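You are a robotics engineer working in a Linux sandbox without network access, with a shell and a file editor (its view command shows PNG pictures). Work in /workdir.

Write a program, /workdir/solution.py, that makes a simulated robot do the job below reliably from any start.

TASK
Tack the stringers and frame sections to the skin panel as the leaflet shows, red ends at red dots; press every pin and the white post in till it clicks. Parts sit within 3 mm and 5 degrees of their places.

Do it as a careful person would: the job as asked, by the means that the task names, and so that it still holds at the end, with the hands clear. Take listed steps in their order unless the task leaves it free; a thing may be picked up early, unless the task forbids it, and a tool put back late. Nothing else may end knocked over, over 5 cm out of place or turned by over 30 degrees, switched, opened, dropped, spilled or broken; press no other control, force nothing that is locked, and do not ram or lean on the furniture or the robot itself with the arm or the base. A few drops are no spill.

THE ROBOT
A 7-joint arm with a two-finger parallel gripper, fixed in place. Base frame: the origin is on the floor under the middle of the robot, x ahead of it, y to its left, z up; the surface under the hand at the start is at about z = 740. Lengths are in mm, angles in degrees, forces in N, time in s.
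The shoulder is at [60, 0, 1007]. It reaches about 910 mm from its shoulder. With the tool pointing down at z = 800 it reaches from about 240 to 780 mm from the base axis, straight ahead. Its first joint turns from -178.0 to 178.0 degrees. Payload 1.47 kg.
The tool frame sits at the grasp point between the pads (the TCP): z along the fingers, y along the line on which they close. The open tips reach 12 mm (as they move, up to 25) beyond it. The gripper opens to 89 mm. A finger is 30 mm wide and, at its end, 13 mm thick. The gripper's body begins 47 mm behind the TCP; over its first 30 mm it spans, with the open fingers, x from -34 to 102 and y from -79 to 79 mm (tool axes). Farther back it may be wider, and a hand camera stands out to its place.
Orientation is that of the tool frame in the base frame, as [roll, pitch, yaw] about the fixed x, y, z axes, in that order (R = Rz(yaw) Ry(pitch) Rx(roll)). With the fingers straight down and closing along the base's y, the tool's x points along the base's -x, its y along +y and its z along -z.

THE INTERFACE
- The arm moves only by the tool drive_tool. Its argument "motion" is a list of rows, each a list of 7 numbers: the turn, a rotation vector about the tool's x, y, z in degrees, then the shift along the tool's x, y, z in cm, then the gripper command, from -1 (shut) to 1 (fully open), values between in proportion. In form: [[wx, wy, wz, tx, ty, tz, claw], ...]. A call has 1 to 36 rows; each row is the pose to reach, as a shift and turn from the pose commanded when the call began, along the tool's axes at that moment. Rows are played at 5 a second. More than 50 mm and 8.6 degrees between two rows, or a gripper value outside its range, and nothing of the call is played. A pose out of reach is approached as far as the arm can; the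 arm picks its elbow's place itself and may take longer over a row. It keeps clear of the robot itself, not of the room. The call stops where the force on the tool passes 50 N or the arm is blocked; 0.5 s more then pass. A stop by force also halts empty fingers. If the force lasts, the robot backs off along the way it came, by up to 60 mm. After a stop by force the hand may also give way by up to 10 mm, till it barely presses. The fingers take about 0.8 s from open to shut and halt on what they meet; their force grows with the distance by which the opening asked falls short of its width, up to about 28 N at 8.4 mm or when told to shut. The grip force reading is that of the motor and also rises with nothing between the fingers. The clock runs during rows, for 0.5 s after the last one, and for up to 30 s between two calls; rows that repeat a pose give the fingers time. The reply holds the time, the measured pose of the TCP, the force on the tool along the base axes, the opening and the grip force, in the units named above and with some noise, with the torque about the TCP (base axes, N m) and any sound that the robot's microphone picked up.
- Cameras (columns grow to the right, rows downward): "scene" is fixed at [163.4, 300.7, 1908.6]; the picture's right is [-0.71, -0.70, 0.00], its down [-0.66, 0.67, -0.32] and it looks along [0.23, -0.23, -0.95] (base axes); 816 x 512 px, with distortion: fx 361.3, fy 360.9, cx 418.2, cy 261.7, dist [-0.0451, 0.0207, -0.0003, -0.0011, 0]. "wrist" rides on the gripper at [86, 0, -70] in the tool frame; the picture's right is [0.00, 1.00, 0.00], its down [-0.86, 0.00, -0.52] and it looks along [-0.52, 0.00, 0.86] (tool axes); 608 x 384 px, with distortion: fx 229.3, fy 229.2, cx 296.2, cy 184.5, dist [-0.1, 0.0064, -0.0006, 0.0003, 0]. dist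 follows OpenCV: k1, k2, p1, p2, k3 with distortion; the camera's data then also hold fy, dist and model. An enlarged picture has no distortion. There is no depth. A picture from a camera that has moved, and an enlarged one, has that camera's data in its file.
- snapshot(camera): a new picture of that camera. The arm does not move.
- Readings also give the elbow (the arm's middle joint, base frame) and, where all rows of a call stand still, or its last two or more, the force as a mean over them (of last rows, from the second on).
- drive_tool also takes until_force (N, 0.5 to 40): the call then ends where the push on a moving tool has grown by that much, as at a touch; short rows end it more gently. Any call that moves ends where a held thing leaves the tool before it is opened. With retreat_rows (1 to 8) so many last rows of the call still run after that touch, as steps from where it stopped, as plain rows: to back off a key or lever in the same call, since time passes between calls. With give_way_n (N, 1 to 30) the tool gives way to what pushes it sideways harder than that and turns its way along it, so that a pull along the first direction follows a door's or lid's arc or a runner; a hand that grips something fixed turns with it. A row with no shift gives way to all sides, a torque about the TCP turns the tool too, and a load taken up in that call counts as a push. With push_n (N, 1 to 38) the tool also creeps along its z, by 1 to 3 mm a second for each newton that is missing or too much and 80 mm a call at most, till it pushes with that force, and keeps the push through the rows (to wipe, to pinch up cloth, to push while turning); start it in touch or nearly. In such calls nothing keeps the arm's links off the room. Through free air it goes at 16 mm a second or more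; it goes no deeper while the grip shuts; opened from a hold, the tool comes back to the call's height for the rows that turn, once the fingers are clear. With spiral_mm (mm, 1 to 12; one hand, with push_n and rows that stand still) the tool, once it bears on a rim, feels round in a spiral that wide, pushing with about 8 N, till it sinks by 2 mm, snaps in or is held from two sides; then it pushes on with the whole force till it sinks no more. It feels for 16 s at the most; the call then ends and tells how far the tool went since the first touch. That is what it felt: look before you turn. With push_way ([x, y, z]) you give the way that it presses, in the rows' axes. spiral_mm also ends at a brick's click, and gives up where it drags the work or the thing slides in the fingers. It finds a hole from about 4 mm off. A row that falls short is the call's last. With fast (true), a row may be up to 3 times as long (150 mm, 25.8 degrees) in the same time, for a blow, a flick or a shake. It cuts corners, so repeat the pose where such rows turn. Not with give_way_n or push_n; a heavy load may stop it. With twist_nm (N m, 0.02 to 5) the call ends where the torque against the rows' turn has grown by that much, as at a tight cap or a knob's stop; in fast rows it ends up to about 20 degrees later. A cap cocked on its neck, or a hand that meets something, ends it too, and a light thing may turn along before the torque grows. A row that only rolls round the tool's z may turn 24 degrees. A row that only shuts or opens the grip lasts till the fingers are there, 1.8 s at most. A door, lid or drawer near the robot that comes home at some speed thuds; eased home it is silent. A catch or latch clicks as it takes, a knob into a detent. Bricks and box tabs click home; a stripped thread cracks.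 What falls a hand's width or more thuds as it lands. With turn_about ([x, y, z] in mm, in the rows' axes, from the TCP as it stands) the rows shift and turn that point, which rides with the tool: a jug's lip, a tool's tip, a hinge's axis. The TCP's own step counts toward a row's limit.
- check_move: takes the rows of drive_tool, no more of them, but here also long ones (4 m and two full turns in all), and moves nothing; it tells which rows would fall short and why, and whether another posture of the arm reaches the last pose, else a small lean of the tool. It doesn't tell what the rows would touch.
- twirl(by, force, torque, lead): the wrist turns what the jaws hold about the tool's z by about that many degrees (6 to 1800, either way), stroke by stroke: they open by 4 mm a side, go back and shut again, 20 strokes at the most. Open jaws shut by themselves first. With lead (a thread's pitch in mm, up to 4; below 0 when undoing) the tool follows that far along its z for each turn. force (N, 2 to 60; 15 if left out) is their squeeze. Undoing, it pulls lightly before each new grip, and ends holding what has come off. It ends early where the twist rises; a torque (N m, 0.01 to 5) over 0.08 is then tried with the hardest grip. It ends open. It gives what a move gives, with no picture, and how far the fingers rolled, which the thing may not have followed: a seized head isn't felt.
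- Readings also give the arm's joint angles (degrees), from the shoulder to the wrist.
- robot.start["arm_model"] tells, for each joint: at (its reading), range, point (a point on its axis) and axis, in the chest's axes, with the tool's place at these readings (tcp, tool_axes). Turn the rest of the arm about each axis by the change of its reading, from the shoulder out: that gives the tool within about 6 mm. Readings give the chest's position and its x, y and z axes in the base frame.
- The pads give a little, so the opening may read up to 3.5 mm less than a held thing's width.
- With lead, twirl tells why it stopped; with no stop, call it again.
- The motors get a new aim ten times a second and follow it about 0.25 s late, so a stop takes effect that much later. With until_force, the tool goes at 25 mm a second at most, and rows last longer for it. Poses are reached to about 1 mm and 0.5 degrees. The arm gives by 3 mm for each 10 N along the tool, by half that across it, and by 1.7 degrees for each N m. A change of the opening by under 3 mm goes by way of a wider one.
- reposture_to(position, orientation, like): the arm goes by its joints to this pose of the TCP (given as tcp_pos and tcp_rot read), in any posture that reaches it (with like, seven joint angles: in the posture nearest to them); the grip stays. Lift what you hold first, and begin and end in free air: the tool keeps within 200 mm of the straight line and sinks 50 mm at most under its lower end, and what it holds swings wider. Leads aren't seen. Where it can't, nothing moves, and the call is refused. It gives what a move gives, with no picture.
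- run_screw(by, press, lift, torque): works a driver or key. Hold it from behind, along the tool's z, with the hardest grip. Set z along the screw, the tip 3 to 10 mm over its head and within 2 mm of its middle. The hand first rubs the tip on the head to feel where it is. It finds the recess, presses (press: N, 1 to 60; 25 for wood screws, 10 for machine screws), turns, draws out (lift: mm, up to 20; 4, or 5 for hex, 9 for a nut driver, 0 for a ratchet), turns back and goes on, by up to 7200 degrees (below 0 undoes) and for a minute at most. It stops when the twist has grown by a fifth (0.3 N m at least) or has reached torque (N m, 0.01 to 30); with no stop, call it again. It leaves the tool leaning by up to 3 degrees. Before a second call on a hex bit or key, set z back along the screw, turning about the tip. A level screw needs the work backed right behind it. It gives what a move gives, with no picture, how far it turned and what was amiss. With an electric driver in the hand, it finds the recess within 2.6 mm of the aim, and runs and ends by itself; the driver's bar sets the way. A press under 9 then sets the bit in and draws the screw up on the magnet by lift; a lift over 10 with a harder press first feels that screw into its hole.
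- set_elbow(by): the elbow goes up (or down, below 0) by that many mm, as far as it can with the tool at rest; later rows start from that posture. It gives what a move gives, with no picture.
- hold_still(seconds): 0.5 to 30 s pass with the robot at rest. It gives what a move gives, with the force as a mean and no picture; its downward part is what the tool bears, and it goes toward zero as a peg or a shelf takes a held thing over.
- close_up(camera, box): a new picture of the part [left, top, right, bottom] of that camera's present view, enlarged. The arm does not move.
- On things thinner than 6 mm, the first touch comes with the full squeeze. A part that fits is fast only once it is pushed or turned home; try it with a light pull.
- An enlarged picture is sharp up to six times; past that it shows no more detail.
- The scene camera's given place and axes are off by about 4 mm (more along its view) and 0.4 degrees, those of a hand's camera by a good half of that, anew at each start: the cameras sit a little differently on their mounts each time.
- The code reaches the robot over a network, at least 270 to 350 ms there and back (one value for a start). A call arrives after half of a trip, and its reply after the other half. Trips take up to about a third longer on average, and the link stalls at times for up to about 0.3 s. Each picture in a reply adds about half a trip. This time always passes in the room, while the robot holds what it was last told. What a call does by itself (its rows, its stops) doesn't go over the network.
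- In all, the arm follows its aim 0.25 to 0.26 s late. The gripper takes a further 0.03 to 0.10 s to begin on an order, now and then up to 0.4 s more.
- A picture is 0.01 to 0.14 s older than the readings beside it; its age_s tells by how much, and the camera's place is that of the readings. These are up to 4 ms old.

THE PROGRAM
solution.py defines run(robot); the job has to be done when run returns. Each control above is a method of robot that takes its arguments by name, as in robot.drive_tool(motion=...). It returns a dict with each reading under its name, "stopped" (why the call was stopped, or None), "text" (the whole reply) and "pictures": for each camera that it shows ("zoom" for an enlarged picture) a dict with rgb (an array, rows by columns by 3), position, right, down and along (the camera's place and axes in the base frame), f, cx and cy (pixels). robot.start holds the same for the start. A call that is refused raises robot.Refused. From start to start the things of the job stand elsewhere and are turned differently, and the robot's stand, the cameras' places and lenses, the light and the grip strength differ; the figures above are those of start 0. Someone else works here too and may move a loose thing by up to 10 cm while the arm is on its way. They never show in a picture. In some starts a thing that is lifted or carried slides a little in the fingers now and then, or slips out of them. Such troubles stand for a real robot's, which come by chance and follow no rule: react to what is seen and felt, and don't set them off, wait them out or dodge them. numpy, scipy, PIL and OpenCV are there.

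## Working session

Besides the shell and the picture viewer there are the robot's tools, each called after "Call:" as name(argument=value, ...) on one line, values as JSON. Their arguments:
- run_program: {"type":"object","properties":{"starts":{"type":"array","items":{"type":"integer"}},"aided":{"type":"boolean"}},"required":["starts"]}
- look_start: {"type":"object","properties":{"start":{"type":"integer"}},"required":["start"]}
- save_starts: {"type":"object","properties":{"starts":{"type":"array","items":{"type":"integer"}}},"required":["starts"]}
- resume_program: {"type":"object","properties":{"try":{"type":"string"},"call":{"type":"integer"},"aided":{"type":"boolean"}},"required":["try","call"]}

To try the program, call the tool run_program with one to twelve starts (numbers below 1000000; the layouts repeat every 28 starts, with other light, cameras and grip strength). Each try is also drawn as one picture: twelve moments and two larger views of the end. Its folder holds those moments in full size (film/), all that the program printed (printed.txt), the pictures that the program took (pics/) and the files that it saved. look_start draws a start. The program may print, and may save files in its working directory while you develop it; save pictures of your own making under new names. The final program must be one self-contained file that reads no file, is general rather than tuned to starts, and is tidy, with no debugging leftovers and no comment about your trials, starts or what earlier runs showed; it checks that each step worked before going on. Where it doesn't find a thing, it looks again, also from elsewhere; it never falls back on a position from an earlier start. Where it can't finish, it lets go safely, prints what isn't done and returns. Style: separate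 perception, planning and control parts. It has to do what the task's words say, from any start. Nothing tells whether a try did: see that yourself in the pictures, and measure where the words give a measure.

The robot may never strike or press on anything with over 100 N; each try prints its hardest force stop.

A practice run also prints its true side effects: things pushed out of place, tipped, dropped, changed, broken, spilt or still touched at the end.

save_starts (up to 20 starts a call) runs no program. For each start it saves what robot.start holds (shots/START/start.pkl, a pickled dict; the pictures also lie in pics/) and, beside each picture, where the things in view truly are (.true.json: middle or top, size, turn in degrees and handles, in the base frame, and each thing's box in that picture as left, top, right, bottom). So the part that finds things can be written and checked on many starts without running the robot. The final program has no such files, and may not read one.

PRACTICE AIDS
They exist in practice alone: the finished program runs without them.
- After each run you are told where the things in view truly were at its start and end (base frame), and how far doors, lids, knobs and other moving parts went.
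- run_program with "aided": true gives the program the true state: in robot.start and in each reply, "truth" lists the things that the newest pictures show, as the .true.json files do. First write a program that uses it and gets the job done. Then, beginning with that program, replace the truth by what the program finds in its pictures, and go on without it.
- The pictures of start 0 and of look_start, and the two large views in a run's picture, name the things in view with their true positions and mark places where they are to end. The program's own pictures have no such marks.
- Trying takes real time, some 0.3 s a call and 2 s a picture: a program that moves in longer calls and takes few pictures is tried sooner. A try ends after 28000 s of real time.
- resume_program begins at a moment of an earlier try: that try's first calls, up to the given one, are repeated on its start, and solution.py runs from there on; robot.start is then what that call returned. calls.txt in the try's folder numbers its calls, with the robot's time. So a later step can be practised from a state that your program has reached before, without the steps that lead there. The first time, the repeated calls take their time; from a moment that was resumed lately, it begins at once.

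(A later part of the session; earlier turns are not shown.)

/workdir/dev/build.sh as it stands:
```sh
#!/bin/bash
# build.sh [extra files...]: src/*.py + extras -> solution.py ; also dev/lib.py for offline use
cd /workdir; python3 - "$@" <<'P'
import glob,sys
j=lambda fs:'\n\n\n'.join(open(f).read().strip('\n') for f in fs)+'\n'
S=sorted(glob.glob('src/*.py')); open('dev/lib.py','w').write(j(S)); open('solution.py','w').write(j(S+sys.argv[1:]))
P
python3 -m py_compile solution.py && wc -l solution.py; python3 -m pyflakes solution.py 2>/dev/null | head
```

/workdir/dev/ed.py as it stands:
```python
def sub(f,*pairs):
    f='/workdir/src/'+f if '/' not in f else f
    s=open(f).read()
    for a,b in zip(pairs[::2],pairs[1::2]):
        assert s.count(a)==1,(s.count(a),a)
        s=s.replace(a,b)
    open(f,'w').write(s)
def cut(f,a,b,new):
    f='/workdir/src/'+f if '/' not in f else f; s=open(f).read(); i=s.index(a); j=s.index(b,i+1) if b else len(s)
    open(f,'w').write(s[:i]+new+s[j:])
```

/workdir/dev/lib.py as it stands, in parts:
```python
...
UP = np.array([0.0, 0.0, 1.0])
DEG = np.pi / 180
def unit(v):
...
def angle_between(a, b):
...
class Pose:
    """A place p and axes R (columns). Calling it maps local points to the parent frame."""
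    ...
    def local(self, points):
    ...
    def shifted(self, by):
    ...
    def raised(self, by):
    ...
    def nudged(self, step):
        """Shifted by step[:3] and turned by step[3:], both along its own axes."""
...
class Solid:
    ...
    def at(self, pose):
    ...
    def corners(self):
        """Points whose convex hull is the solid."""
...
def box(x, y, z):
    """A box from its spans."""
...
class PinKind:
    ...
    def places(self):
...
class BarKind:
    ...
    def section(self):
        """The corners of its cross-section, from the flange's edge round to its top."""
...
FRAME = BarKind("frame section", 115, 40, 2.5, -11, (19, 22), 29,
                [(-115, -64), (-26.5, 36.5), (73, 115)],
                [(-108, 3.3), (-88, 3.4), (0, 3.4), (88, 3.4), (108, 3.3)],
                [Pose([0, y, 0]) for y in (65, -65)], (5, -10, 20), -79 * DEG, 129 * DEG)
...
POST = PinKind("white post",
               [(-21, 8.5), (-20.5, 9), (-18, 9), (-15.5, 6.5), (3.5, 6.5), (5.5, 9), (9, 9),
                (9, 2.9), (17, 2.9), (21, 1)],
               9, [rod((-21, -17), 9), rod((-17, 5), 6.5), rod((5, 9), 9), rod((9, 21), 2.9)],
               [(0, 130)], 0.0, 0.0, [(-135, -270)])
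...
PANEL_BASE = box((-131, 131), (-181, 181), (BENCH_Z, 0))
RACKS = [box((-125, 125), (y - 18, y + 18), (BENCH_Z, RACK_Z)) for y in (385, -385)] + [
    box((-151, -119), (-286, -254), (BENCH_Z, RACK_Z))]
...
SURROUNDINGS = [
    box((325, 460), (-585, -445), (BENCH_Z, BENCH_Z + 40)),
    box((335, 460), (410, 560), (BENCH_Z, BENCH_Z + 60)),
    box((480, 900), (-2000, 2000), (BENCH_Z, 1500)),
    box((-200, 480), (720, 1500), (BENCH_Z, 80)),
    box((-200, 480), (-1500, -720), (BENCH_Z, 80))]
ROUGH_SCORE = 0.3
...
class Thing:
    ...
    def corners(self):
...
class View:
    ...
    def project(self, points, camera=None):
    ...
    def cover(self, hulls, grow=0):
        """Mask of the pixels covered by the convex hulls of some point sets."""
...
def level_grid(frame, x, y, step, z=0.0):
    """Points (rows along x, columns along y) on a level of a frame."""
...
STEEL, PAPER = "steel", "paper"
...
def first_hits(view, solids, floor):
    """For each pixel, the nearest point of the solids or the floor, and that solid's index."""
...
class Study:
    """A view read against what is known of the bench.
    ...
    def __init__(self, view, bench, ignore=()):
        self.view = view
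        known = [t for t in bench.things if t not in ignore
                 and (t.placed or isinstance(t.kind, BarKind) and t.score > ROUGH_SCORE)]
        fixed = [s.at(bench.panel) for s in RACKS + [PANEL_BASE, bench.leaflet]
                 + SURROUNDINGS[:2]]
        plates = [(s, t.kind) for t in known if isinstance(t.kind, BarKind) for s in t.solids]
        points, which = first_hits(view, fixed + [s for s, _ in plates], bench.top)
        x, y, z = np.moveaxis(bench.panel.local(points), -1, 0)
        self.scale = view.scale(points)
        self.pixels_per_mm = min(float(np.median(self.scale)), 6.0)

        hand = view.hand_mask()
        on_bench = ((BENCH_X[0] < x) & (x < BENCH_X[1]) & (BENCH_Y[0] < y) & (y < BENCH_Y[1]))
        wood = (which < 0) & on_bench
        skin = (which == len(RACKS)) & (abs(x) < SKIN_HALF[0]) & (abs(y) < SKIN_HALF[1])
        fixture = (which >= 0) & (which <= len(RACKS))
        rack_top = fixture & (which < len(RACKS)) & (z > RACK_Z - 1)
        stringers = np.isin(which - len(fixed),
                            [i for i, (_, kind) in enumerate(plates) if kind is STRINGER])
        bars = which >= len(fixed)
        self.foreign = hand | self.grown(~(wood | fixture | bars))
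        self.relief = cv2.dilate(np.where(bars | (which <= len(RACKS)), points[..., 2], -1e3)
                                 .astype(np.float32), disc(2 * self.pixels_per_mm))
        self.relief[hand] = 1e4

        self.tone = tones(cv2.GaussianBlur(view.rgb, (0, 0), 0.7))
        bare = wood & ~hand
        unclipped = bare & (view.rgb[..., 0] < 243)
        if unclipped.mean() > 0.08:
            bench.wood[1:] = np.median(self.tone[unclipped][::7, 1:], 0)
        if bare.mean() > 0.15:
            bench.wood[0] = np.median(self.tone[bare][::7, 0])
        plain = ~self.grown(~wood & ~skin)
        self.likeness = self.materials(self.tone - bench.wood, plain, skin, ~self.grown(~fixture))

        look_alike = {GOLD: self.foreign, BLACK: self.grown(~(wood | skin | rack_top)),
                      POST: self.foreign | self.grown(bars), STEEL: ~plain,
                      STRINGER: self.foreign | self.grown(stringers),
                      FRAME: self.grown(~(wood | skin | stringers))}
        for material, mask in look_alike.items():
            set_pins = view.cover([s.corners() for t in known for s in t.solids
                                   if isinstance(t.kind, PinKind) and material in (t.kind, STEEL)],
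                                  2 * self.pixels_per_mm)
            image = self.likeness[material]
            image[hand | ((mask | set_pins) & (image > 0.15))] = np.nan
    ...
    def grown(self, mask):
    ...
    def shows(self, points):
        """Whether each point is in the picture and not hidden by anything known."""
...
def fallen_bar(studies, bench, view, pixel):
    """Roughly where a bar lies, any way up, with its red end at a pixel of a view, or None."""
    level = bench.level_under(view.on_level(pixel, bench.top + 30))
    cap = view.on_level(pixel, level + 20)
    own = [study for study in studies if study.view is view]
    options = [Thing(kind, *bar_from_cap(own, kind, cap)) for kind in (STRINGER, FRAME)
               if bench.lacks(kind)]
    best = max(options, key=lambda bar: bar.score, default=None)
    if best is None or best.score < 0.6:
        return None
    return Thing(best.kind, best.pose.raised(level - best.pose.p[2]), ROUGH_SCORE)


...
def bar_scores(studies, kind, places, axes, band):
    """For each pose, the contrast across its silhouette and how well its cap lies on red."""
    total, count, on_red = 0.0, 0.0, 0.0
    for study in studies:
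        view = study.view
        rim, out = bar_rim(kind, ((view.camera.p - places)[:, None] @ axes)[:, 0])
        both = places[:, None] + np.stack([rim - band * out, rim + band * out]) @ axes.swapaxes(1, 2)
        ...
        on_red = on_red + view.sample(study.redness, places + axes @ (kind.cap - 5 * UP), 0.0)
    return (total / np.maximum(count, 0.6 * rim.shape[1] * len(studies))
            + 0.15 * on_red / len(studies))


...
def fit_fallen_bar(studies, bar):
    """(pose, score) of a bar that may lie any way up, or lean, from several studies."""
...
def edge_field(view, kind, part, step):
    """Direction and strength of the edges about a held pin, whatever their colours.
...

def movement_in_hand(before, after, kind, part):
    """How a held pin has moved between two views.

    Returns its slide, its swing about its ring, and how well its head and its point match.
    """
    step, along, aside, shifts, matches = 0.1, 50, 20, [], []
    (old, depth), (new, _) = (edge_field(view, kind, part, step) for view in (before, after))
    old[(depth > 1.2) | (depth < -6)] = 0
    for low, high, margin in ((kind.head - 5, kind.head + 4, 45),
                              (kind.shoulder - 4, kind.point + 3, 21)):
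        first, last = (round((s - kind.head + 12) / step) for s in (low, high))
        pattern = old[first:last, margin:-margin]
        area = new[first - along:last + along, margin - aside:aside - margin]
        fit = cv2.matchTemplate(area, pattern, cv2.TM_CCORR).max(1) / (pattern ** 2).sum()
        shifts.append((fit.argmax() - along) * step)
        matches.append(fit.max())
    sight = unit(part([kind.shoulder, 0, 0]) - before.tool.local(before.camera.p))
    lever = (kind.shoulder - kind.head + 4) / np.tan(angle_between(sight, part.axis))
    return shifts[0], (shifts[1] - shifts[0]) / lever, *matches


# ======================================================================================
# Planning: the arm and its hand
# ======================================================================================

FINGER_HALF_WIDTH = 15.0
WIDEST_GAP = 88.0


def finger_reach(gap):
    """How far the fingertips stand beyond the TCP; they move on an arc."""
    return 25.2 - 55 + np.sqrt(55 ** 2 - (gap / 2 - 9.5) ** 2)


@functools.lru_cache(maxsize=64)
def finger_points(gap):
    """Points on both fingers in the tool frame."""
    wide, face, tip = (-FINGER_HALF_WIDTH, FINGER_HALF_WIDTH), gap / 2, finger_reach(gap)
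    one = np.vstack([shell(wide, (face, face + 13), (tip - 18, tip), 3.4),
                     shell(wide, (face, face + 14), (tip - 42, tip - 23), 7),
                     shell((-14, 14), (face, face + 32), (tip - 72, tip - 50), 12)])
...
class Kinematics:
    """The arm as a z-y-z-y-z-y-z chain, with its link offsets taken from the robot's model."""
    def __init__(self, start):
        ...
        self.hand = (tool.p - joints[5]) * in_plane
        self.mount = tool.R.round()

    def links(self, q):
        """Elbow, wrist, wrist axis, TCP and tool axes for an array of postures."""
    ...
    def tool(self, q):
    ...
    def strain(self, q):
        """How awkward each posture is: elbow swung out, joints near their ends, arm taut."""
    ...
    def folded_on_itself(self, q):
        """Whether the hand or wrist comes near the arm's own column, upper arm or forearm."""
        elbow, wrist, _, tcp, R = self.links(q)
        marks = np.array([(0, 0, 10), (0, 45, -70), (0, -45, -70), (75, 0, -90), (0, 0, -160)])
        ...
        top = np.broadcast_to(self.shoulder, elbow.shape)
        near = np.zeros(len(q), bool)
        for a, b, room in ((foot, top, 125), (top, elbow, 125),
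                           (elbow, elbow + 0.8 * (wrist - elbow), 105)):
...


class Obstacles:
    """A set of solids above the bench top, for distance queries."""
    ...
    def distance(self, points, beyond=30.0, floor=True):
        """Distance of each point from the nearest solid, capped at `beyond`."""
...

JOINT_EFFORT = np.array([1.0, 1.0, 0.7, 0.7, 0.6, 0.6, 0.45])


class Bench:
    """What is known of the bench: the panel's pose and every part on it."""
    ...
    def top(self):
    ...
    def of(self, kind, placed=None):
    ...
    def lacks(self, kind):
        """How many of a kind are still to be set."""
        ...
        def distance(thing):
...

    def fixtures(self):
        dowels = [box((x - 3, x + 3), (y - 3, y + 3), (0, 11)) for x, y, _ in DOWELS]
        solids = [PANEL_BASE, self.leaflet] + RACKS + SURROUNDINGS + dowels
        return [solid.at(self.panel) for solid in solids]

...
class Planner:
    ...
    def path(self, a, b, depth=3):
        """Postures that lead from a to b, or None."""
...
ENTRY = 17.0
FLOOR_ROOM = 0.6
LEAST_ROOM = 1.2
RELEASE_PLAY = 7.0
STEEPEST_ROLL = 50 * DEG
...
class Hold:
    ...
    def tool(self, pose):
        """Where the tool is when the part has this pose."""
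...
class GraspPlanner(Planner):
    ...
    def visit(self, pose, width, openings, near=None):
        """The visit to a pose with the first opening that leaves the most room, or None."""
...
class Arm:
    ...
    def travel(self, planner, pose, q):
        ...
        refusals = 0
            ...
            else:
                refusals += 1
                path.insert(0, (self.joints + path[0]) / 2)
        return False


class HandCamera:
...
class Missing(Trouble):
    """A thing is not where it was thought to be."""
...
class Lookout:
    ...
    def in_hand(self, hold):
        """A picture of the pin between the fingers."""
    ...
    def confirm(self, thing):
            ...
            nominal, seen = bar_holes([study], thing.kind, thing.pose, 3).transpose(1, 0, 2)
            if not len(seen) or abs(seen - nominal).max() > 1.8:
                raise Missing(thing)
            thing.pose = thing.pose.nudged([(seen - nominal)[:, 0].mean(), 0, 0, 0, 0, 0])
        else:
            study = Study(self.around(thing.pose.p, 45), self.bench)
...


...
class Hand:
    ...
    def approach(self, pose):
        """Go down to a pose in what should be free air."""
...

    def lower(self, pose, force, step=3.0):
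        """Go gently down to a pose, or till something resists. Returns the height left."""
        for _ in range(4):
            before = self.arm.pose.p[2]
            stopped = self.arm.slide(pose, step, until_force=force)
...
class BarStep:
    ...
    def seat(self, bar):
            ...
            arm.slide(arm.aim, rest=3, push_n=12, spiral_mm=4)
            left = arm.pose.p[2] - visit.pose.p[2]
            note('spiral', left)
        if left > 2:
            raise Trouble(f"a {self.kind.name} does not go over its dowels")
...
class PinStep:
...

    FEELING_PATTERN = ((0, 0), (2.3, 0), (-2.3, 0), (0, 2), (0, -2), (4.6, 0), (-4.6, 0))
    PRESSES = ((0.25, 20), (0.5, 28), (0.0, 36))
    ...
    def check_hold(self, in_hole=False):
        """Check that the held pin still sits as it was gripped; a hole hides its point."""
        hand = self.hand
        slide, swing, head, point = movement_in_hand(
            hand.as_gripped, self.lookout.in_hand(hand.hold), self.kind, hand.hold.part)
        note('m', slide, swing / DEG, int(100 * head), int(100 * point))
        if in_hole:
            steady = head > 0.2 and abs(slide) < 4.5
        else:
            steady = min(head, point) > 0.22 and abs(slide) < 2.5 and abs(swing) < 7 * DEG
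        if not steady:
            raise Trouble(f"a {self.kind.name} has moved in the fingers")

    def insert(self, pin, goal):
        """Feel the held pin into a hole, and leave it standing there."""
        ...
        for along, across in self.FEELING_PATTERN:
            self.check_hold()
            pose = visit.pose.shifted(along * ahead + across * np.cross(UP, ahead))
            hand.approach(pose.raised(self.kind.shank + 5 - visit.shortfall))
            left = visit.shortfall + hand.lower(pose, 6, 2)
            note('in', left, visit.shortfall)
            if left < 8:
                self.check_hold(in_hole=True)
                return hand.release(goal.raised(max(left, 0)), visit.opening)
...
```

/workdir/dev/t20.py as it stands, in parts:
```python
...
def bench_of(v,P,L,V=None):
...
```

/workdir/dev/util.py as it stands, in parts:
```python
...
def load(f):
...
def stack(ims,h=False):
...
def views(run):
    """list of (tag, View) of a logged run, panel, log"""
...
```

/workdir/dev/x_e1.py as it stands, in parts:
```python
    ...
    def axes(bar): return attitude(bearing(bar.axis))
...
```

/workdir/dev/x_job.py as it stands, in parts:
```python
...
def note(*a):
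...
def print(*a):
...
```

View /workdir/pics/a.png

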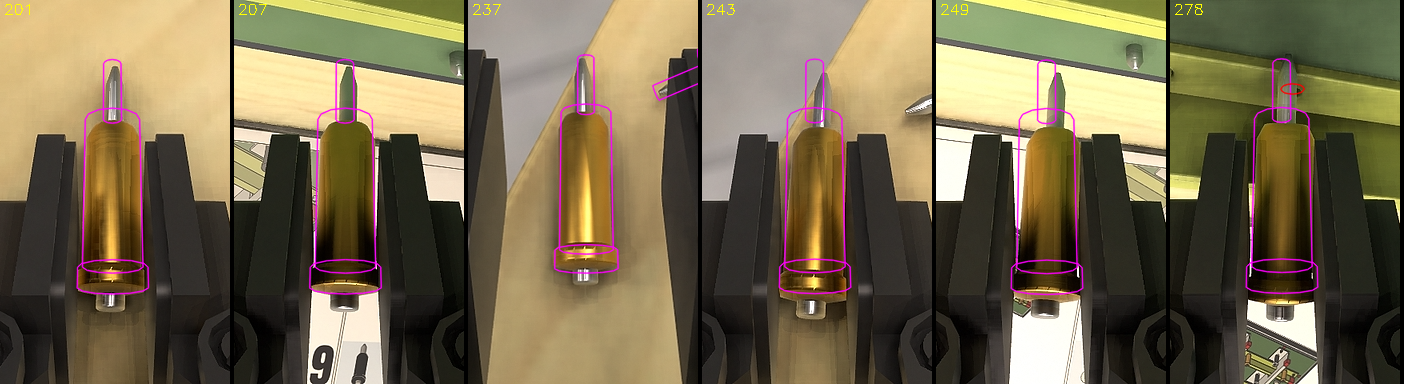

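```bash
cd /workdir; cat > /tmp/e1.py <<'E'
import sys; sys.path.insert(0,'dev')
from ed import *
cut('src/34_pins.py','def movement_in_hand',None,'''def movement_in_hand(before, after, kind, part):
    """How a held pin has moved between two views; in doubt, the least that fits.

    Returns its slide, its swing about its ring, and how well its head and its point match.
    """
    step, along, aside, shifts, matches = 0.1, 50, 20, [], []
    (old, depth), (new, _) = (edge_field(view, kind, part, step) for view in (before, after))
    old[(depth > 1.2) | (depth < -6)] = 0
    options = np.arange(-along, along + 1) * step
    for low, high, margin in ((kind.head - 5, kind.head + 4, 45),
                              (kind.shoulder - 4, kind.point + 3, 21)):
        first, last = (round((s - kind.head + 12) / step) for s in (low, high))
        pattern = old[first:last, margin:-margin]
        area = new[first - along:last + along, margin - aside:aside - margin]
        fit = cv2.matchTemplate(area, pattern, cv2.TM_CCORR).max(1) / (pattern ** 2).sum()
        best = (fit * (1 - 0.06 * abs(options))).argmax()
        shifts.append(options[best])
        matches.append(fit[best])
        CURVES.append(fit)
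    sight = unit(part([kind.shoulder, 0, 0]) - before.tool.local(before.camera.p))
    lever = (kind.shoulder - kind.head + 4) / np.tan(angle_between(sight, part.axis))
    return shifts[0], (shifts[1] - shifts[0]) / lever, *matches
CURVES = []


def skew_in_hand(view, kind, part):
    """How far a held pin's point stands aside, along the tool's y; it pivots on its ring."""
    step = 0.1
    lengthwise_edges = -edge_field(view, kind, part, step)[0][..., 0]
    stations = np.r_[np.linspace(-12, -5, 8) + kind.shoulder,
                     np.linspace(kind.shoulder + 3, kind.point - 5, 16)]
    radii = np.interp(stations, *np.array(kind.outline).T)
    options = np.arange(-3.4, 3.41, step)
    middles = options[:, None] * (stations - kind.head) / (kind.point - kind.head)
    rows = np.round((stations - kind.head + 12) / step).astype(int)
    columns = np.round((middles + np.array([radii, -radii])[:, None] + 9.5) / step).astype(int)
    fit = lengthwise_edges[rows, np.clip(columns, 0, lengthwise_edges.shape[1] - 1)].mean((0, 2))
    fit = np.convolve(fit, np.hanning(11) / 5, "same")
    CURVES.append(fit)
    return options[fit.argmax()]
''')
E
python3 /tmp/e1.py; dev/build.sh; cat > dev/t33.py <<'E'
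import sys; sys.path.insert(0,'dev')
from lib import *; from util import *; from show import KINDS
import lib
out={}; ims=[]
for d in sorted(glob.glob('runs/'+sys.argv[1]+'*')):
    V,P,L=views(d[5:]); base=None
    for v in V:
        if v.tag!='hand': continue
        k=KINDS[v.meta['kind']]; part=Pose(*v.meta['hold'])
        if base is None or base.meta['hold']!=v.meta['hold'] or v.tool.p[2]<780: base=v; first=True; continue
        if v.tool.p[2]<840 and not first: continue
        first=False
        m=movement_in_hand(base,v,k,part); sk=skew_in_hand(v,k,part); f=lib.CURVES[-1].max(); s0=skew_in_hand(base,k,part)
        out.setdefault(k.name,[]).append((sk,f,sk-s0,m[0],m[1]/DEG))
        if abs(sk)>1.5 or abs(sk-s0)>1 or abs(m[0])>1 or abs(m[1])>3*DEG:
            print(d[5:],v.n,k.name,'skew %.1f (%.2f) at grip %.1f  slide %.1f swing %.1f'%(sk,f,s0,m[0],m[1]/DEG),(lib.CURVES[-4][5::10]*100).round() if k is POST else '')
            im=v.rgb.astype(np.uint8)[...,::-1].copy(); cv2.circle(im,tuple(v.project(v.tool(part([k.point,0,0])+[0,sk,0])).round().astype(int).tolist()),2,(255,0,255),-1); ims.append(im[:220,240:370])
for k,r in out.items(): print(k,len(r),*np.percentile(r,[0,10,50,90,100],axis=0).T.round(1))
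cv2.imwrite('pics/a.png',stack(ims[:12],True))
E
python3 dev/t33.py 044
```

```text
2667 solution.py
044_start2 170 gold pin skew 1.5 (0.75) at grip 1.5  slide 0.1 swing -0.9 
044_start2 391 gold pin skew -0.6 (0.91) at grip -1.9  slide 0.4 swing -1.8 
044_start2 560 black pin skew 2.0 (0.70) at grip 2.4  slide 0.6 swing -0.9 
044_start2 628 black pin skew 0.7 (0.82) at grip 2.3  slide 0.3 swing -1.1 
044_start2 694 black pin skew 1.0 (0.78) at grip 2.9  slide 0.3 swing -0.6 
044_start2 828 black pin skew -0.6 (0.68) at grip -2.3  slide 0.2 swing -0.4 
044_start2 869 white post skew 0.2 (0.56) at grip -0.2  slide 1.6 swing -5.8 [20. 16. 12. 11. 28. 34. 50. 49. 51. 50.]
044_start2 908 white post skew -0.2 (0.74) at grip -0.5  slide 0.8 swing -5.5 [68. 70. 45. 29. 37. 63. 61. 53. 43. 29.]
044_start2 1015 white post skew 0.2 (0.77) at grip 0.0  slide -4.0 swing 24.3 [67. 64. 39. 19. 22. 53. 56. 56. 40. 29.]
044_start2 1082 white post skew -0.6 (0.75) at grip -1.1  slide 0.8 swing -4.9 [70. 54. 24. 19. 28. 57. 58. 54. 43. 28.]
044_start2 1146 white post skew 0.4 (0.67) at grip -0.1  slide -4.2 swing 24.3 [73. 60. 40. 35. 22. 45. 53. 52. 47. 39.]
044_start4 220 gold pin skew -2.1 (0.92) at grip -2.4  slide 0.1 swing -0.3 
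044_start4 838 black pin skew -0.9 (0.87) at grip 1.4  slide 0.1 swing -0.4 
044_start4 906 black pin skew -0.1 (0.76) at grip 1.8  slide 0.0 swing -0.4 
044_start5 374 gold pin skew -1.9 (0.86) at grip -2.1  slide 0.2 swing -1.7 
044_start5 692 black pin skew -1.4 (0.77) at grip 0.2  slide 0.4 swing -1.0 
044_start5 755 black pin skew -1.0 (0.72) at grip 1.2  slide 0.3 swing -1.3 
044_start5 821 black pin skew 0.9 (0.78) at grip 2.6  slide 0.0 swing -0.9 
044_start7 527 black pin skew 0.7 (0.71) at grip 2.9  slide 0.6 swing -0.3 
044_start7 635 black pin skew -0.5 (0.85) at grip 1.5  slide 0.6 swing -0.7 
044_start7 765 black pin skew 0.8 (0.77) at grip 2.9  slide 0.7 swing -0.7 
044_start7 805 black pin skew -0.7 (0.60) at grip 0.5  slide 0.8 swing -0.7 
044_start8 249 gold pin skew 2.7 (0.78) at grip 2.3  slide 0.4 swing -0.7 
044_start8 256 gold pin skew 3.0 (0.82) at grip 2.3  slide 0.1 swing 1.0 
044_start8 263 gold pin skew 2.3 (0.89) at grip 2.3  slide -0.2 swing 3.6 
044_start8 270 gold pin skew 1.7 (0.92) at grip 2.3  slide -0.4 swing 4.9 
044_start9 212 gold pin skew -0.3 (0.90) at grip 1.2  slide 0.1 swing -0.7 
044_start9 462 black pin skew 0.4 (0.75) at grip 2.0  slide 0.4 swing -0.7 
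044_start9 570 black pin skew -2.1 (0.85) at grip -0.2  slide 0.0 swing -0.4 
044_start9 636 black pin skew 0.2 (0.77) at grip 2.3  slide 0.4 swing -1.4 
044_start9 700 black pin skew -1.8 (0.74) at grip -1.7  slide 0.1 swing -0.4 
044_start9 812 white post skew 0.4 (0.70) at grip 0.0  slide 2.2 swing -10.3 [-0. -1. 11. 14. 32. 46. 48. 59. 50. 48.]
gold pin 45 [-2.1 -1.3 -0.2  1.3  3. ] [0.6 0.7 0.9 0.9 0.9] [-1.5 -0.5  0.1  0.4  1.3] [-0.4 -0.1  0.1  0.3  0.5] [-2.2 -1.7 -1.  -0.3  4.9]
black pin 30 [-2.1 -1.4  0.2  1.   2. ] [0.6 0.7 0.8 0.9 0.9] [-2.3 -2.1 -0.6  0.4  1.7] [0.  0.  0.3 0.6 0.8] [-2.1 -1.4 -0.8 -0.4 -0.3]
white post 12 [-0.9 -0.6  0.3  0.5  0.7] [0.6 0.7 0.7 0.8 0.8] [-0.1  0.1  0.3  0.5  0.5] [-4.2 -3.6  0.1  1.5  2.2] [-10.3  -5.8  -0.6  21.8  24.3]
```

View /workdir/pics/a.png

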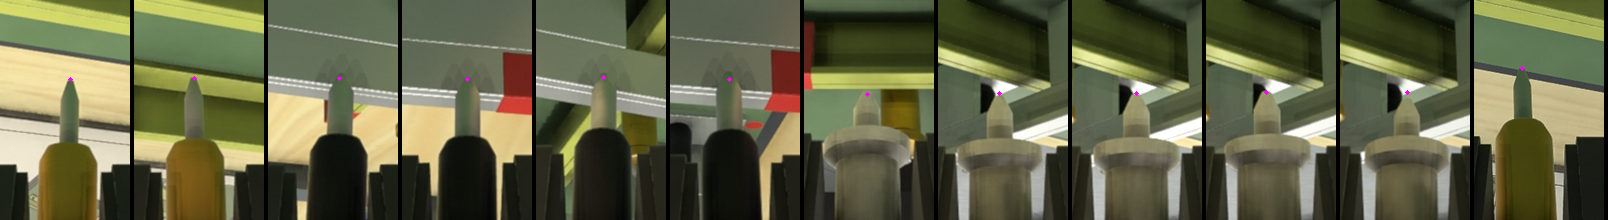

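```bash
cd /workdir; python3 - <<'E'
import sys; sys.path.insert(0,'dev')
from lib import *; from util import *
for s in (4,5):
    L=json.load(open(f'runs/044_start{s}/log.json'))
    for r in L['refused'][:9:1]: print(s,r['n'],np.round(r['kw']['position']),np.round(r['kw']['orientation']),np.round(r['kw']['like']),'from',np.round(r['q']),r['why'][:90] if r is L['refused'][0] else '')
E
ALL=1 dev/notes.sh 044_start5 | grep -A1 'black -18' | cut -c1-150 | tail -4
```

```text
4 746 [ 258. -265. 1008.] [161. -11.  44.] [ -62.  -43.   -0.  152.   18.   56. -112.] from [-34.  -8.   6. 130.   2.  30. -46.] it found no way there; nothing moved
4 748 [ 258. -265. 1008.] [161. -11.  44.] [ -62.  -43.   -0.  152.   18.   56. -112.] from [-48. -25.   4. 141.  10.  43. -80.] 
4 750 [ 258. -265. 1008.] [161. -11.  44.] [ -62.  -43.   -0.  152.   18.   56. -112.] from [-55. -34.   1. 147.  14.  50. -96.] 
4 752 [ 258. -265. 1008.] [161. -11.  44.] [ -62.  -43.   -0.  152.   18.   56. -112.] from [ -56.  -39.   -2.  150.   14.   52. -103.] 
4 753 [ 246. -241.  998.] [160. -19.  21.] [-61. -56.  -0. 162.  18.  52. -87.] from [ -56.  -39.   -2.  150.   14.   52. -103.] 
4 754 [ 263. -257. 1007.] [160. -14.  31.] [-58. -47.  -1. 156.  16.  52. -95.] from [ -56.  -39.   -2.  150.   14.   52. -103.] 
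4 755 [ 272. -266. 1009.] [160. -12.  36.] [-57. -43.  -1. 153.  15.  52. -99.] from [ -56.  -39.   -2.  150.   14.   52. -103.] 
4 758 [ 263. -257. 1007.] [160. -14.  31.] [-58. -47.  -1. 156.  16.  52. -95.] from [-56. -43.  -2. 153.  14.  52. -98.] 
4 759 [ 244. -224.  993.] [162. -23.   6.] [-58. -64.   0. 168.  16.  51. -68.] from [-56. -43.  -2. 153.  14.  52. -98.] 
5 609 [278. -63. 885.] [153. -19.  24.] [ -42.  -50.   23.  168. -155.  -29.  120.] from [ -49.  -28.    8.  160. -149.  -37.   42.] it found no way there; nothing moved
5 611 [278. -63. 885.] [153. -19.  24.] [ -42.  -50.   23.  168. -155.  -29.  120.] from [ -47.  -40.   16.  164. -151.  -34.   79.] 
5 613 [278. -63. 885.] [153. -19.  24.] [ -42.  -50.   23.  168. -155.  -29.  120.] from [ -47.  -46.   20.  167. -150.  -32.   95.] 
5 614 [277. -61. 882.] [154. -16.  30.] [ -45.  -48.   21.  167. -153.  -31.  108.] from [ -47.  -46.   20.  167. -150.  -32.   95.] 
5 632 [278. -63. 885.] [153. -19.  24.] [ -42.  -50.   23.  168. -155.  -29.  120.] from [ -48.  -28.    8.  160. -149.  -37.   43.] 
5 634 [278. -63. 885.] [153. -19.  24.] [ -42.  -50.   23.  168. -155.  -29.  120.] from [ -47.  -39.   16.  164. -151.  -34.   80.] 
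5 636 [278. -63. 885.] [153. -19.  24.] [ -42.  -50.   23.  168. -155.  -29.  120.] from [ -48.  -45.   21.  166. -150.  -32.   96.] 
5 637 [278. -61. 882.] [155. -16.  30.] [ -45.  -48.   22.  167. -153.  -31.  108.] from [ -48.  -45.   21.  166. -150.  -32.   96.] 
5 851 [278. -63. 885.] [153. -19.  24.] [ -44.  -51.   24.  168. -154.  -30.  119.] from [ -55.  -28.   14.  160. -148.  -38.   42.] 
--
black -187 -149 -16 64 D 0.3 3.2 26; T! no free way to the next place #856; 
black -188 -149 -16 64 D 0.3 3.2 26; grip 14.2; m 0.2 -0.9 45 68; in 6.2 3.5; m 0.1 -0.9 45 25; press -0.8 snap; 
white 168 -358 -12 85 D 0.0 0.5 30; grip 18.3; m 0.0 0.0 66 65; in 2.9 3.5; m -0.1 15.2 54 26; press -1.9 snap;
```

```bash
cd /workdir; cat > dev/t34.py <<'E'
import sys; sys.path.insert(0,'dev')
from lib import *; from util import *
kin=Kinematics(pickle.load(open('shots/0/start.pkl','rb'))); A=[];B=[]
for f in glob.glob('runs/0[2-9]*/log.json'):
    L=json.load(open(f))
    A+=[c['joint angles'] for c in L['calls'] if c.get('joint angles') and c['k']!='close_up']
    B+=[r['kw']['like'] for r in L['refused'] if r['k']=='reposture_to' and abs(np.array(r['kw']['like'])-r['q']).max()<20]
A,B=np.radians(A),np.radians(B); print(len(A),len(B))
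def feats(q):
    e,w,ax,p,R=kin.links(q); S=kin.shoulder
    def d(x,a,b): l=b-a; t=np.clip(((x-a)*l).sum(-1)/(l*l).sum(-1),0,1); return np.linalg.norm(x-a-t[...,None]*l,axis=-1)
    foot=np.broadcast_to(S-270*UP,e.shape); top=np.broadcast_to(S,e.shape); fl=p-R[:,:,2]*215
    return np.c_[q[:,1]/DEG,q[:,3]/DEG,np.linalg.norm(w-S,axis=1),d(w,foot,top),d(w,top,e),d(fl,foot,top),d(fl,top,e),np.hypot(*(e-S)[:,:2].T)*np.sign((e-S)[:,0]),(e-S)[:,0],kin.strain(q)]
np.set_printoptions(suppress=True,precision=0,linewidth=150)
print('q2 q4 w-S w-col w-up fl-col fl-up e ex strain'); FB=np.unique(feats(B).round(),axis=0); print(FB)
FA=feats(A); print(np.percentile(FA,[0,.2,1,5],axis=0)); print(FA[np.argsort(FA[:,8])[:200:25]])
E
python3 dev/t34.py
```

```text
12875 13
q2 q4 w-S w-col w-up fl-col fl-up e ex strain
[[ -78.  167.  207.  207.  206.  240.  240. -278.  -85.    3.]
 [ -56.  162.  231.  231.  229.  286.  286. -213. -104.    2.]
 [ -54.  160.  240.  240.  237.  296.  296. -205. -113.    1.]
 [ -49.  157.  259.  259.  253.  315.  315. -185. -104.    1.]
 [ -49.  167.  207.  207.  206.  141.  141. -189. -113.    5.]
 [ -48.  167.  205.  205.  204.  138.  138. -187. -119.    5.]
 [ -48.  167.  207.  207.  206.  140.  140. -185. -117.    5.]
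 [ -47.  156.  263.  263.  257.  319.  319. -180.  -95.    1.]
 [ -43.  152.  283.  283.  272.  335.  334. -162.  -76.    1.]
 [ -43.  153.  279.  279.  269.  335.  334. -162.  -89.    1.]]
[[ -83.   18.  201.  201.  200.  143.  143. -280. -270.    0.]
 [ -48.   38.  207.  207.  207.  239.  239. -228. -161.    0.]
 [ -33.   46.  214.  214.  213.  258.  259. -156.  -95.    0.]
 [ -22.   63.  229.  229.  227.  270.  271.  -65.  -57.    0.]]
[[ -78.  166.  212.  212.  211.  248.  248. -276. -270.    3.]
 [ -44.  148.  305.  305.  289.  347.  345. -164. -161.    1.]
 [ -38.  150.  290.  290.  278.  352.  350. -139. -139.    0.]
 [ -43.  155.  269.  269.  262.  303.  303. -162. -119.    1.]
 [ -31.  165.  218.  218.  217.  279.  279. -107. -106.    1.]
 [ -29.  159.  248.  248.  243.  306.  306.  -95.  -95.    0.]
 [ -27.  143.  326.  326.  303.  393.  381.  -86.  -86.    0.]
 [ -27.  166.  210.  210.  210.  267.  267.  -86.  -79.    1.]]
```

```bash
cd /workdir; cat >> dev/t34.py <<'E'
eA,eB=kin.links(A)[0],kin.links(B)[0]; print(np.unique(eB.round(),axis=0))
im=np.full((500,500,3),255,np.uint8)
for E,c,r in ((eA,(0,150,0),1),(eB,(0,0,255),3)):
    for e in E: cv2.circle(im,(int(250-e[1]*.7),int(330-e[0]*.7)),r,c,-1)
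cv2.drawMarker(im,(250,330),(0,0,0))
f=sorted(glob.glob('runs/044_start4/film/*'))[5]; p=cv2.imread(f); cv2.imwrite('pics/a.png',stack([im,cv2.resize(p,None,fx=500/p.shape[0],fy=500/p.shape[0])],True))
E
python3 dev/t34.py | tail -11; python3 -c "
import pickle; s=pickle.load(open('/workdir/shots/0/start.pkl','rb')); print(s['text'][:900]); print([ (pickle.load(open(f'/workdir/shots/{i}/start.pkl','rb'))['pictures']['scene']['position']) for i in (0,1,4,5,28)])"
```

```text
 [ -27.  166.  210.  210.  210.  267.  267.  -86.  -79.    1.]]
[[ -59.  145. 1239.]
 [ -57.  144. 1240.]
 [ -53.  151. 1237.]
 [ -53.  172. 1223.]
 [ -44.  153. 1240.]
 [ -44.  186. 1215.]
 [ -35.  153. 1244.]
 [ -29.  135. 1257.]
 [ -25.  264. 1115.]
 [ -16.  143. 1257.]]
time: 0.0
tcp_pos: [304.9, -340.1, 1061.1]
tcp_rot: [-180.0, 0.0, -180.0]
contact_force: [1.1, -0.3, 0.0]
ft_torque: [0.01, -0.02, 0.03]
finger_gap: 88.8
finger_force: 0.1
joint angles: [-54.4, -11.7, 0.2, 113.9, 0.0, 77.8, 125.8]
elbow: [53.9, 8.6, 1305.2]
chest position: [0.1, 0.1, 1007.1]
chest axes: [[1.0, -0.0002, 0.0], [0.0002, 1.0, 0.0], [0.0, 0.0, 1.0]]
[array([ 163.4,  300.7, 1908.6]), array([  61.6,   88.5, 2232.7]), array([ 178.3, -382.8, 1883.9]), array([  70.9, -107.3, 2204.1]), array([ 197.3,  139.8, 1956.4])]
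```

View /workdir/pics/a.png

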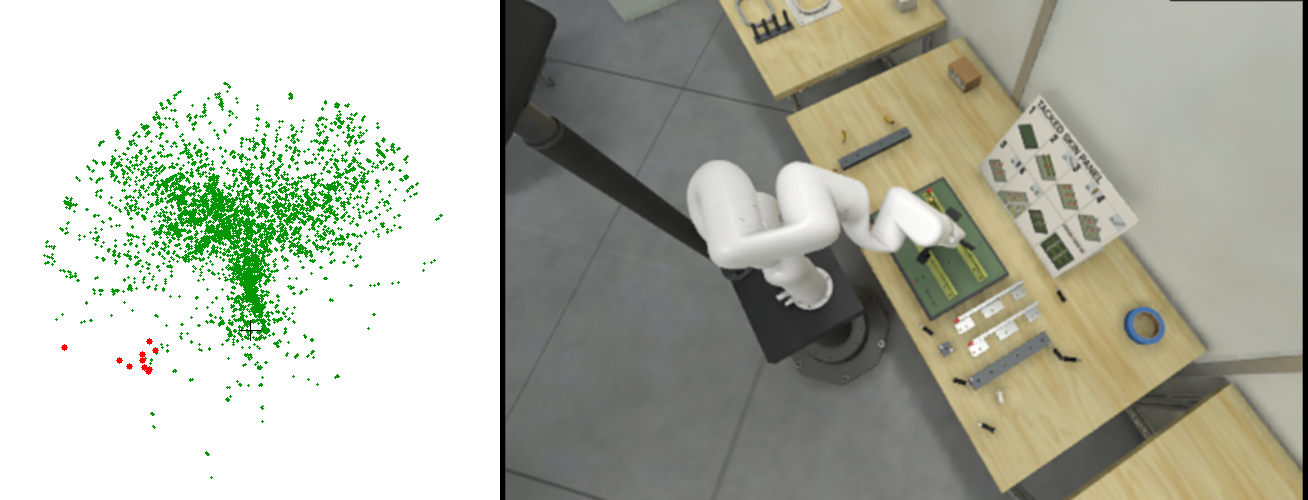

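```bash
cd /workdir; cat > /tmp/e2.py <<'E'
import sys; sys.path.insert(0,'dev')
from ed import *
sub('src/34_pins.py','        CURVES.append(fit)\n','','CURVES = []\n','','    CURVES.append(fit)\n','',
'''    """How a held pin has moved between two views; in doubt, the least that fits.

    Returns its slide, its swing about its ring, and how well its head and its point match.
    """''','''    """How a held pin has moved between two views; in doubt, the least that fits.

    Returns its slide, its swing about its ring, and how well its head and its point match.
    The post is held by both its collars and cannot swing, so its front collar tells all.
    """''',
'''    for low, high, margin in ((kind.head - 5, kind.head + 4, 45),
                              (kind.shoulder - 4, kind.point + 3, 21)):
''','''    windows = [(kind.head - 5, kind.head + 4, 45), (kind.shoulder - 4, kind.point + 3, 21)]
    for low, high, margin in [(kind.shoulder - 7, kind.point, 21)] * 2 if kind is POST else windows:
''')
sub('src/30_study.py','''        self.view = view
        known = [t for t in bench.things if t not in ignore
                 and (t.placed or isinstance(t.kind, BarKind) and t.score > ROUGH_SCORE)]
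''','''        self.view = view
        bars = [bar for bar in bench.bars(placed=False) if bar not in ignore]
        known = ([t for t in bench.things if t.placed and t not in ignore]
                 + [bar for bar in bars if bar.score > ROUGH_SCORE])
        vague = view.cover([box((-15 - bar.kind.half_length, 15 + bar.kind.half_length), (-35, 75),
                                (0, 45)).at(bar.pose).corners()
                            for bar in bars if bar.kind is FRAME and bar not in known])
''','''        points, which = first_hits(''','''        self.ground = Obstacles(fixed, bench.top)
        points, which = first_hits(''',
'''        bars = which >= len(fixed)
        self.foreign = hand | self.grown(~(wood | fixture | bars))
        self.relief = cv2.dilate(np.where(bars | (which''','''        on_bar = which >= len(fixed)
        self.foreign = hand | self.grown(~(wood | fixture | on_bar))
        self.relief = cv2.dilate(np.where(on_bar | (which''',
'self.foreign | self.grown(bars), STEEL','self.foreign | self.grown(on_bar) | vague, STEEL')
sub('src/33_toppled.py','''    """For each pose, the contrast across its silhouette and how well its cap lies on red."""
''','''    """For each pose, the contrast across its silhouette and how well its cap lies on red.

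    A pose that is sunk into the bench or the panel loses by its depth.
    """
''','''    return (total / np.maximum(count, 0.6 * rim.shape[1] * len(studies))
            + 0.15 * on_red / len(studies))
''','''    corners = np.vstack([kind.section[:4] + [x * kind.half_length, 0, 0] for x in (-1, 0, 1)])
    sunk = -studies[0].ground.distance(places[:, None] + corners @ axes.swapaxes(1, 2)).min(1)
    return (total / np.maximum(count, 0.6 * rim.shape[1] * len(studies))
            + 0.15 * on_red / len(studies) - 0.03 * np.maximum(sunk - band, 0))
''')
sub('src/32_bars.py','''               if bench.lacks(kind)]''','''               if len(bench.of(kind)) < len(kind.places)]''')
sub('src/45_paths.py','''        solids = [PANEL_BASE, self.leaflet] + RACKS + SURROUNDINGS + dowels
''','''        base = PANEL_BASE.at(Pose((FLOOR_ROOM / 2 - LEAST_ROOM) * UP))
        solids = [base, self.leaflet] + RACKS + SURROUNDINGS + dowels
''','''JOINT_EFFORT = np.array([1.0, 1.0, 0.7, 0.7, 0.6, 0.6, 0.45])
''','''JOINT_EFFORT = np.array([1.0, 1.0, 0.7, 0.7, 0.6, 0.6, 0.45])
FLOOR_ROOM = 0.6
LEAST_ROOM = 1.2
''','''    def fixtures(self):
''','''    def fixtures(self):
        """The fixed solids; fingertips may come as near to the skin as to the bench top."""
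''')
sub('src/50_grasps.py','''FLOOR_ROOM = 0.6
LEAST_ROOM = 1.2
''','')
sub('src/40_kinematics.py','''        self.mount = tool.R.round()
''','''        self.mount = tool.R.round()
        self.refused = []
''','''        """Whether the hand or wrist comes near the arm's own column, upper arm or forearm."""
''','''        """Whether the hand comes near the arm's own links, or the elbow near its stand's mast.

        Postures much like one that the robot has refused count as well.
        """
''','''        near = np.zeros(len(q), bool)
''','''        near = np.hypot(elbow[:, 0] + 100, abs(elbow[:, 1]) - 260) < 170
        for posture in self.refused:
            near |= abs(q - posture)[:, :6].max(1) < 8 * DEG
''')
sub('src/60_arm.py','''                refusals += 1
''','''                refusals += 1
                if abs(path[0] - self.joints).max() < 25 * DEG:
                    self.kin.refused.append(path[0])
                    break
''')
sub('src/70_lookout.py','''            if not len(seen) or abs(seen - nominal).max() > 1.8:
                raise Missing(thing)
            thing.pose = thing.pose.nudged([(seen - nominal)[:, 0].mean(), 0, 0, 0, 0, 0])
''','''            if len(seen) and abs(seen - nominal).max() < 1.8:
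                thing.pose = thing.pose.nudged([(seen - nominal)[:, 0].mean(), 0, 0, 0, 0, 0])
            elif study.shows(level_grid(thing.pose, (-6, 6), (-5, 5), 5, thing.kind.flange)).all():
                raise Missing(thing)
''')
sub('src/75_hands.py','''            left = arm.pose.p[2] - visit.pose.p[2]
            note('spiral', left)
''','''            found = Pose([*arm.pose.p[:2], visit.pose.p[2]], visit.pose.R)
            left = hand.lower(found.raised(-3), 10) - 3
            note('spiral', left)
''','((0, 0), (2.3, 0), (-2.3, 0), (0, 2), (0, -2), (4.6, 0), (-4.6, 0))','((0, 0), (2.3, 0), (-2.3, 0), (0, 2), (0, -2))',
'''        """Check that the held pin still sits as it was gripped; a hole hides its point."""
        hand = self.hand
        slide, swing, head, point = movement_in_hand(
            hand.as_gripped, self.lookout.in_hand(hand.hold), self.kind, hand.hold.part)
''','''        """Check that the held pin still sits as it was gripped; a hole hides its point.

        Returns the view of it.
        """
        hand = self.hand
        view = self.lookout.in_hand(hand.hold)
        slide, swing, head, point = movement_in_hand(hand.as_gripped, view, self.kind, hand.hold.part)
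''','abs(swing) < 7 * DEG','abs(swing) < 4.5 * DEG',
'''has moved in the fingers")
''','''has moved in the fingers")
        return view
''','''            self.check_hold()
            pose = visit.pose.shifted(along * ahead + across * np.cross(UP, ahead))
            hand.approach(pose.raised(self.kind.shank + 5 - visit.shortfall))
            left = visit.shortfall + hand.lower(pose, 6, 2)
            note('in', left, visit.shortfall)
            if left < 8:
''','''            skew = skew_in_hand(self.check_hold(), self.kind, hand.hold.part)
            pose = visit.pose.shifted(along * ahead + (across - skew) * visit.pose.R[:, 1])
            hand.approach(pose.raised(self.kind.shank + 5 - visit.shortfall))
            left = visit.shortfall + hand.lower(pose, 6, 2, tries=2)
            note('in', left, visit.shortfall, skew)
            if left < 8.5:
                left = visit.shortfall + hand.lower(pose, 6, 2, tries=1) if left > 6.5 else left
''','''    def lower(self, pose, force, step=3.0):''','''    def lower(self, pose, force, step=3.0, tries=4):''','''        for _ in range(4):
            before''','''        for _ in range(tries):
            before''')
E
python3 /tmp/e2.py; dev/build.sh; python3 - <<'E'
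import sys; sys.path.insert(0,'dev')
from lib import *; from util import *; from t20 import bench_of
V,P,L=views('044_start1')
for ns in ((563,566,569),(534,537,540)):
    C=[v for v in V if v.n in ns]; B=bench_of(C[0],P,L,V); bar=B.of(FRAME,False)[0]; S=[Study(v,B,[bar]) for v in C]
    q,s=fit_fallen_bar(S,bar); print(P.local(q.p),q.roll/DEG,s)
E
python3 dev/t26.py | grep -v new; sed -i 's/lib.CURVES\[-1\].max()/0/; s/,(lib.CURVES.*//; s/m\[1\]\/DEG)$/m[1]\/DEG))/' dev/t33.py; sed -i 's/(sk,f,sk-s0,m\[0\],m\[1\]\/DEG))/(sk,m[2],m[3],m[0],m[1]\/DEG))/' dev/t33.py; python3 dev/t33.py 044 | tail -3
```

```text
2693 solution.py
[  6.15868074 252.1476931   -1.32039977] -77.53828320787665 0.909267799169929
[  43.11508663 -228.40701837   -7.08931959] -45.005367788100415 1.117644275512014
042_start3 stringer [463.0, 311.0, 750.0] -8.0 73 -> [459.8 310.8 750. ] yaw -8.0 pitch -0.0 roll -75 score 1.11 1.9s
042_start3 frame section [405.0, 40.0, 767.0] 73.0 129 -> [405.2  39.2 767.2] yaw -107.1 pitch -0.0 roll 129 score 1.07 1.2s
042_start3 stringer [432.0, 315.0, 767.0] 3.0 94 -> [462.1 310.1 751.9] yaw -8.0 pitch -0.1 roll -67 score 0.50 1.5s
042_start3 frame section [470.0, -148.0, 754.0] 69.0 157 -> [ 471.5 -148.9  754.5] yaw -111.1 pitch -0.1 roll 155 score 1.03 1.5s
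042_start6 stringer [311.0, 393.0, 766.0] -13.0 133 -> [308.6 393.2 765.6] yaw -12.9 pitch 0.0 roll 135 score 1.12 1.7s
042_start6 frame section [557.0, 243.0, 776.0] 163.0 109 -> [556.3 243.6 776.8] yaw -18.1 pitch -0.2 roll 106 score 1.01 1.3s
042_start6 stringer [289.0, 459.0, 764.0] -14.0 129 -> [286.1 459.6 764.1] yaw -13.3 pitch 6.7 roll 131 score 1.08 1.6s
042_start6 frame section [480.0, 269.0, 767.0] 148.0 129 -> [480.1 268.7 767.7] yaw -32.2 pitch -0.2 roll 129 score 1.04 1.5s
gold pin 45 [-2.1 -1.3 -0.2  1.3  3. ] [0.4 0.4 0.5 0.5 0.6] [0.5 0.5 0.8 0.9 1. ] [-0.4 -0.1  0.1  0.3  0.5] [-2.2 -1.7 -1.  -0.3  4.9]
black pin 30 [-2.1 -1.4  0.2  1.   2. ] [0.2 0.4 0.5 0.5 0.6] [0.5 0.7 0.8 0.9 0.9] [0.  0.  0.3 0.6 0.8] [-2.1 -1.4 -0.8 -0.4 -0.3]
white post 12 [-0.9 -0.6  0.3  0.5  0.7] [0.6 0.7 0.7 0.7 0.8] [0.6 0.7 0.7 0.7 0.8] [-0.2 -0.2  0.   0.1  0.2] [0. 0. 0. 0. 0.]
```

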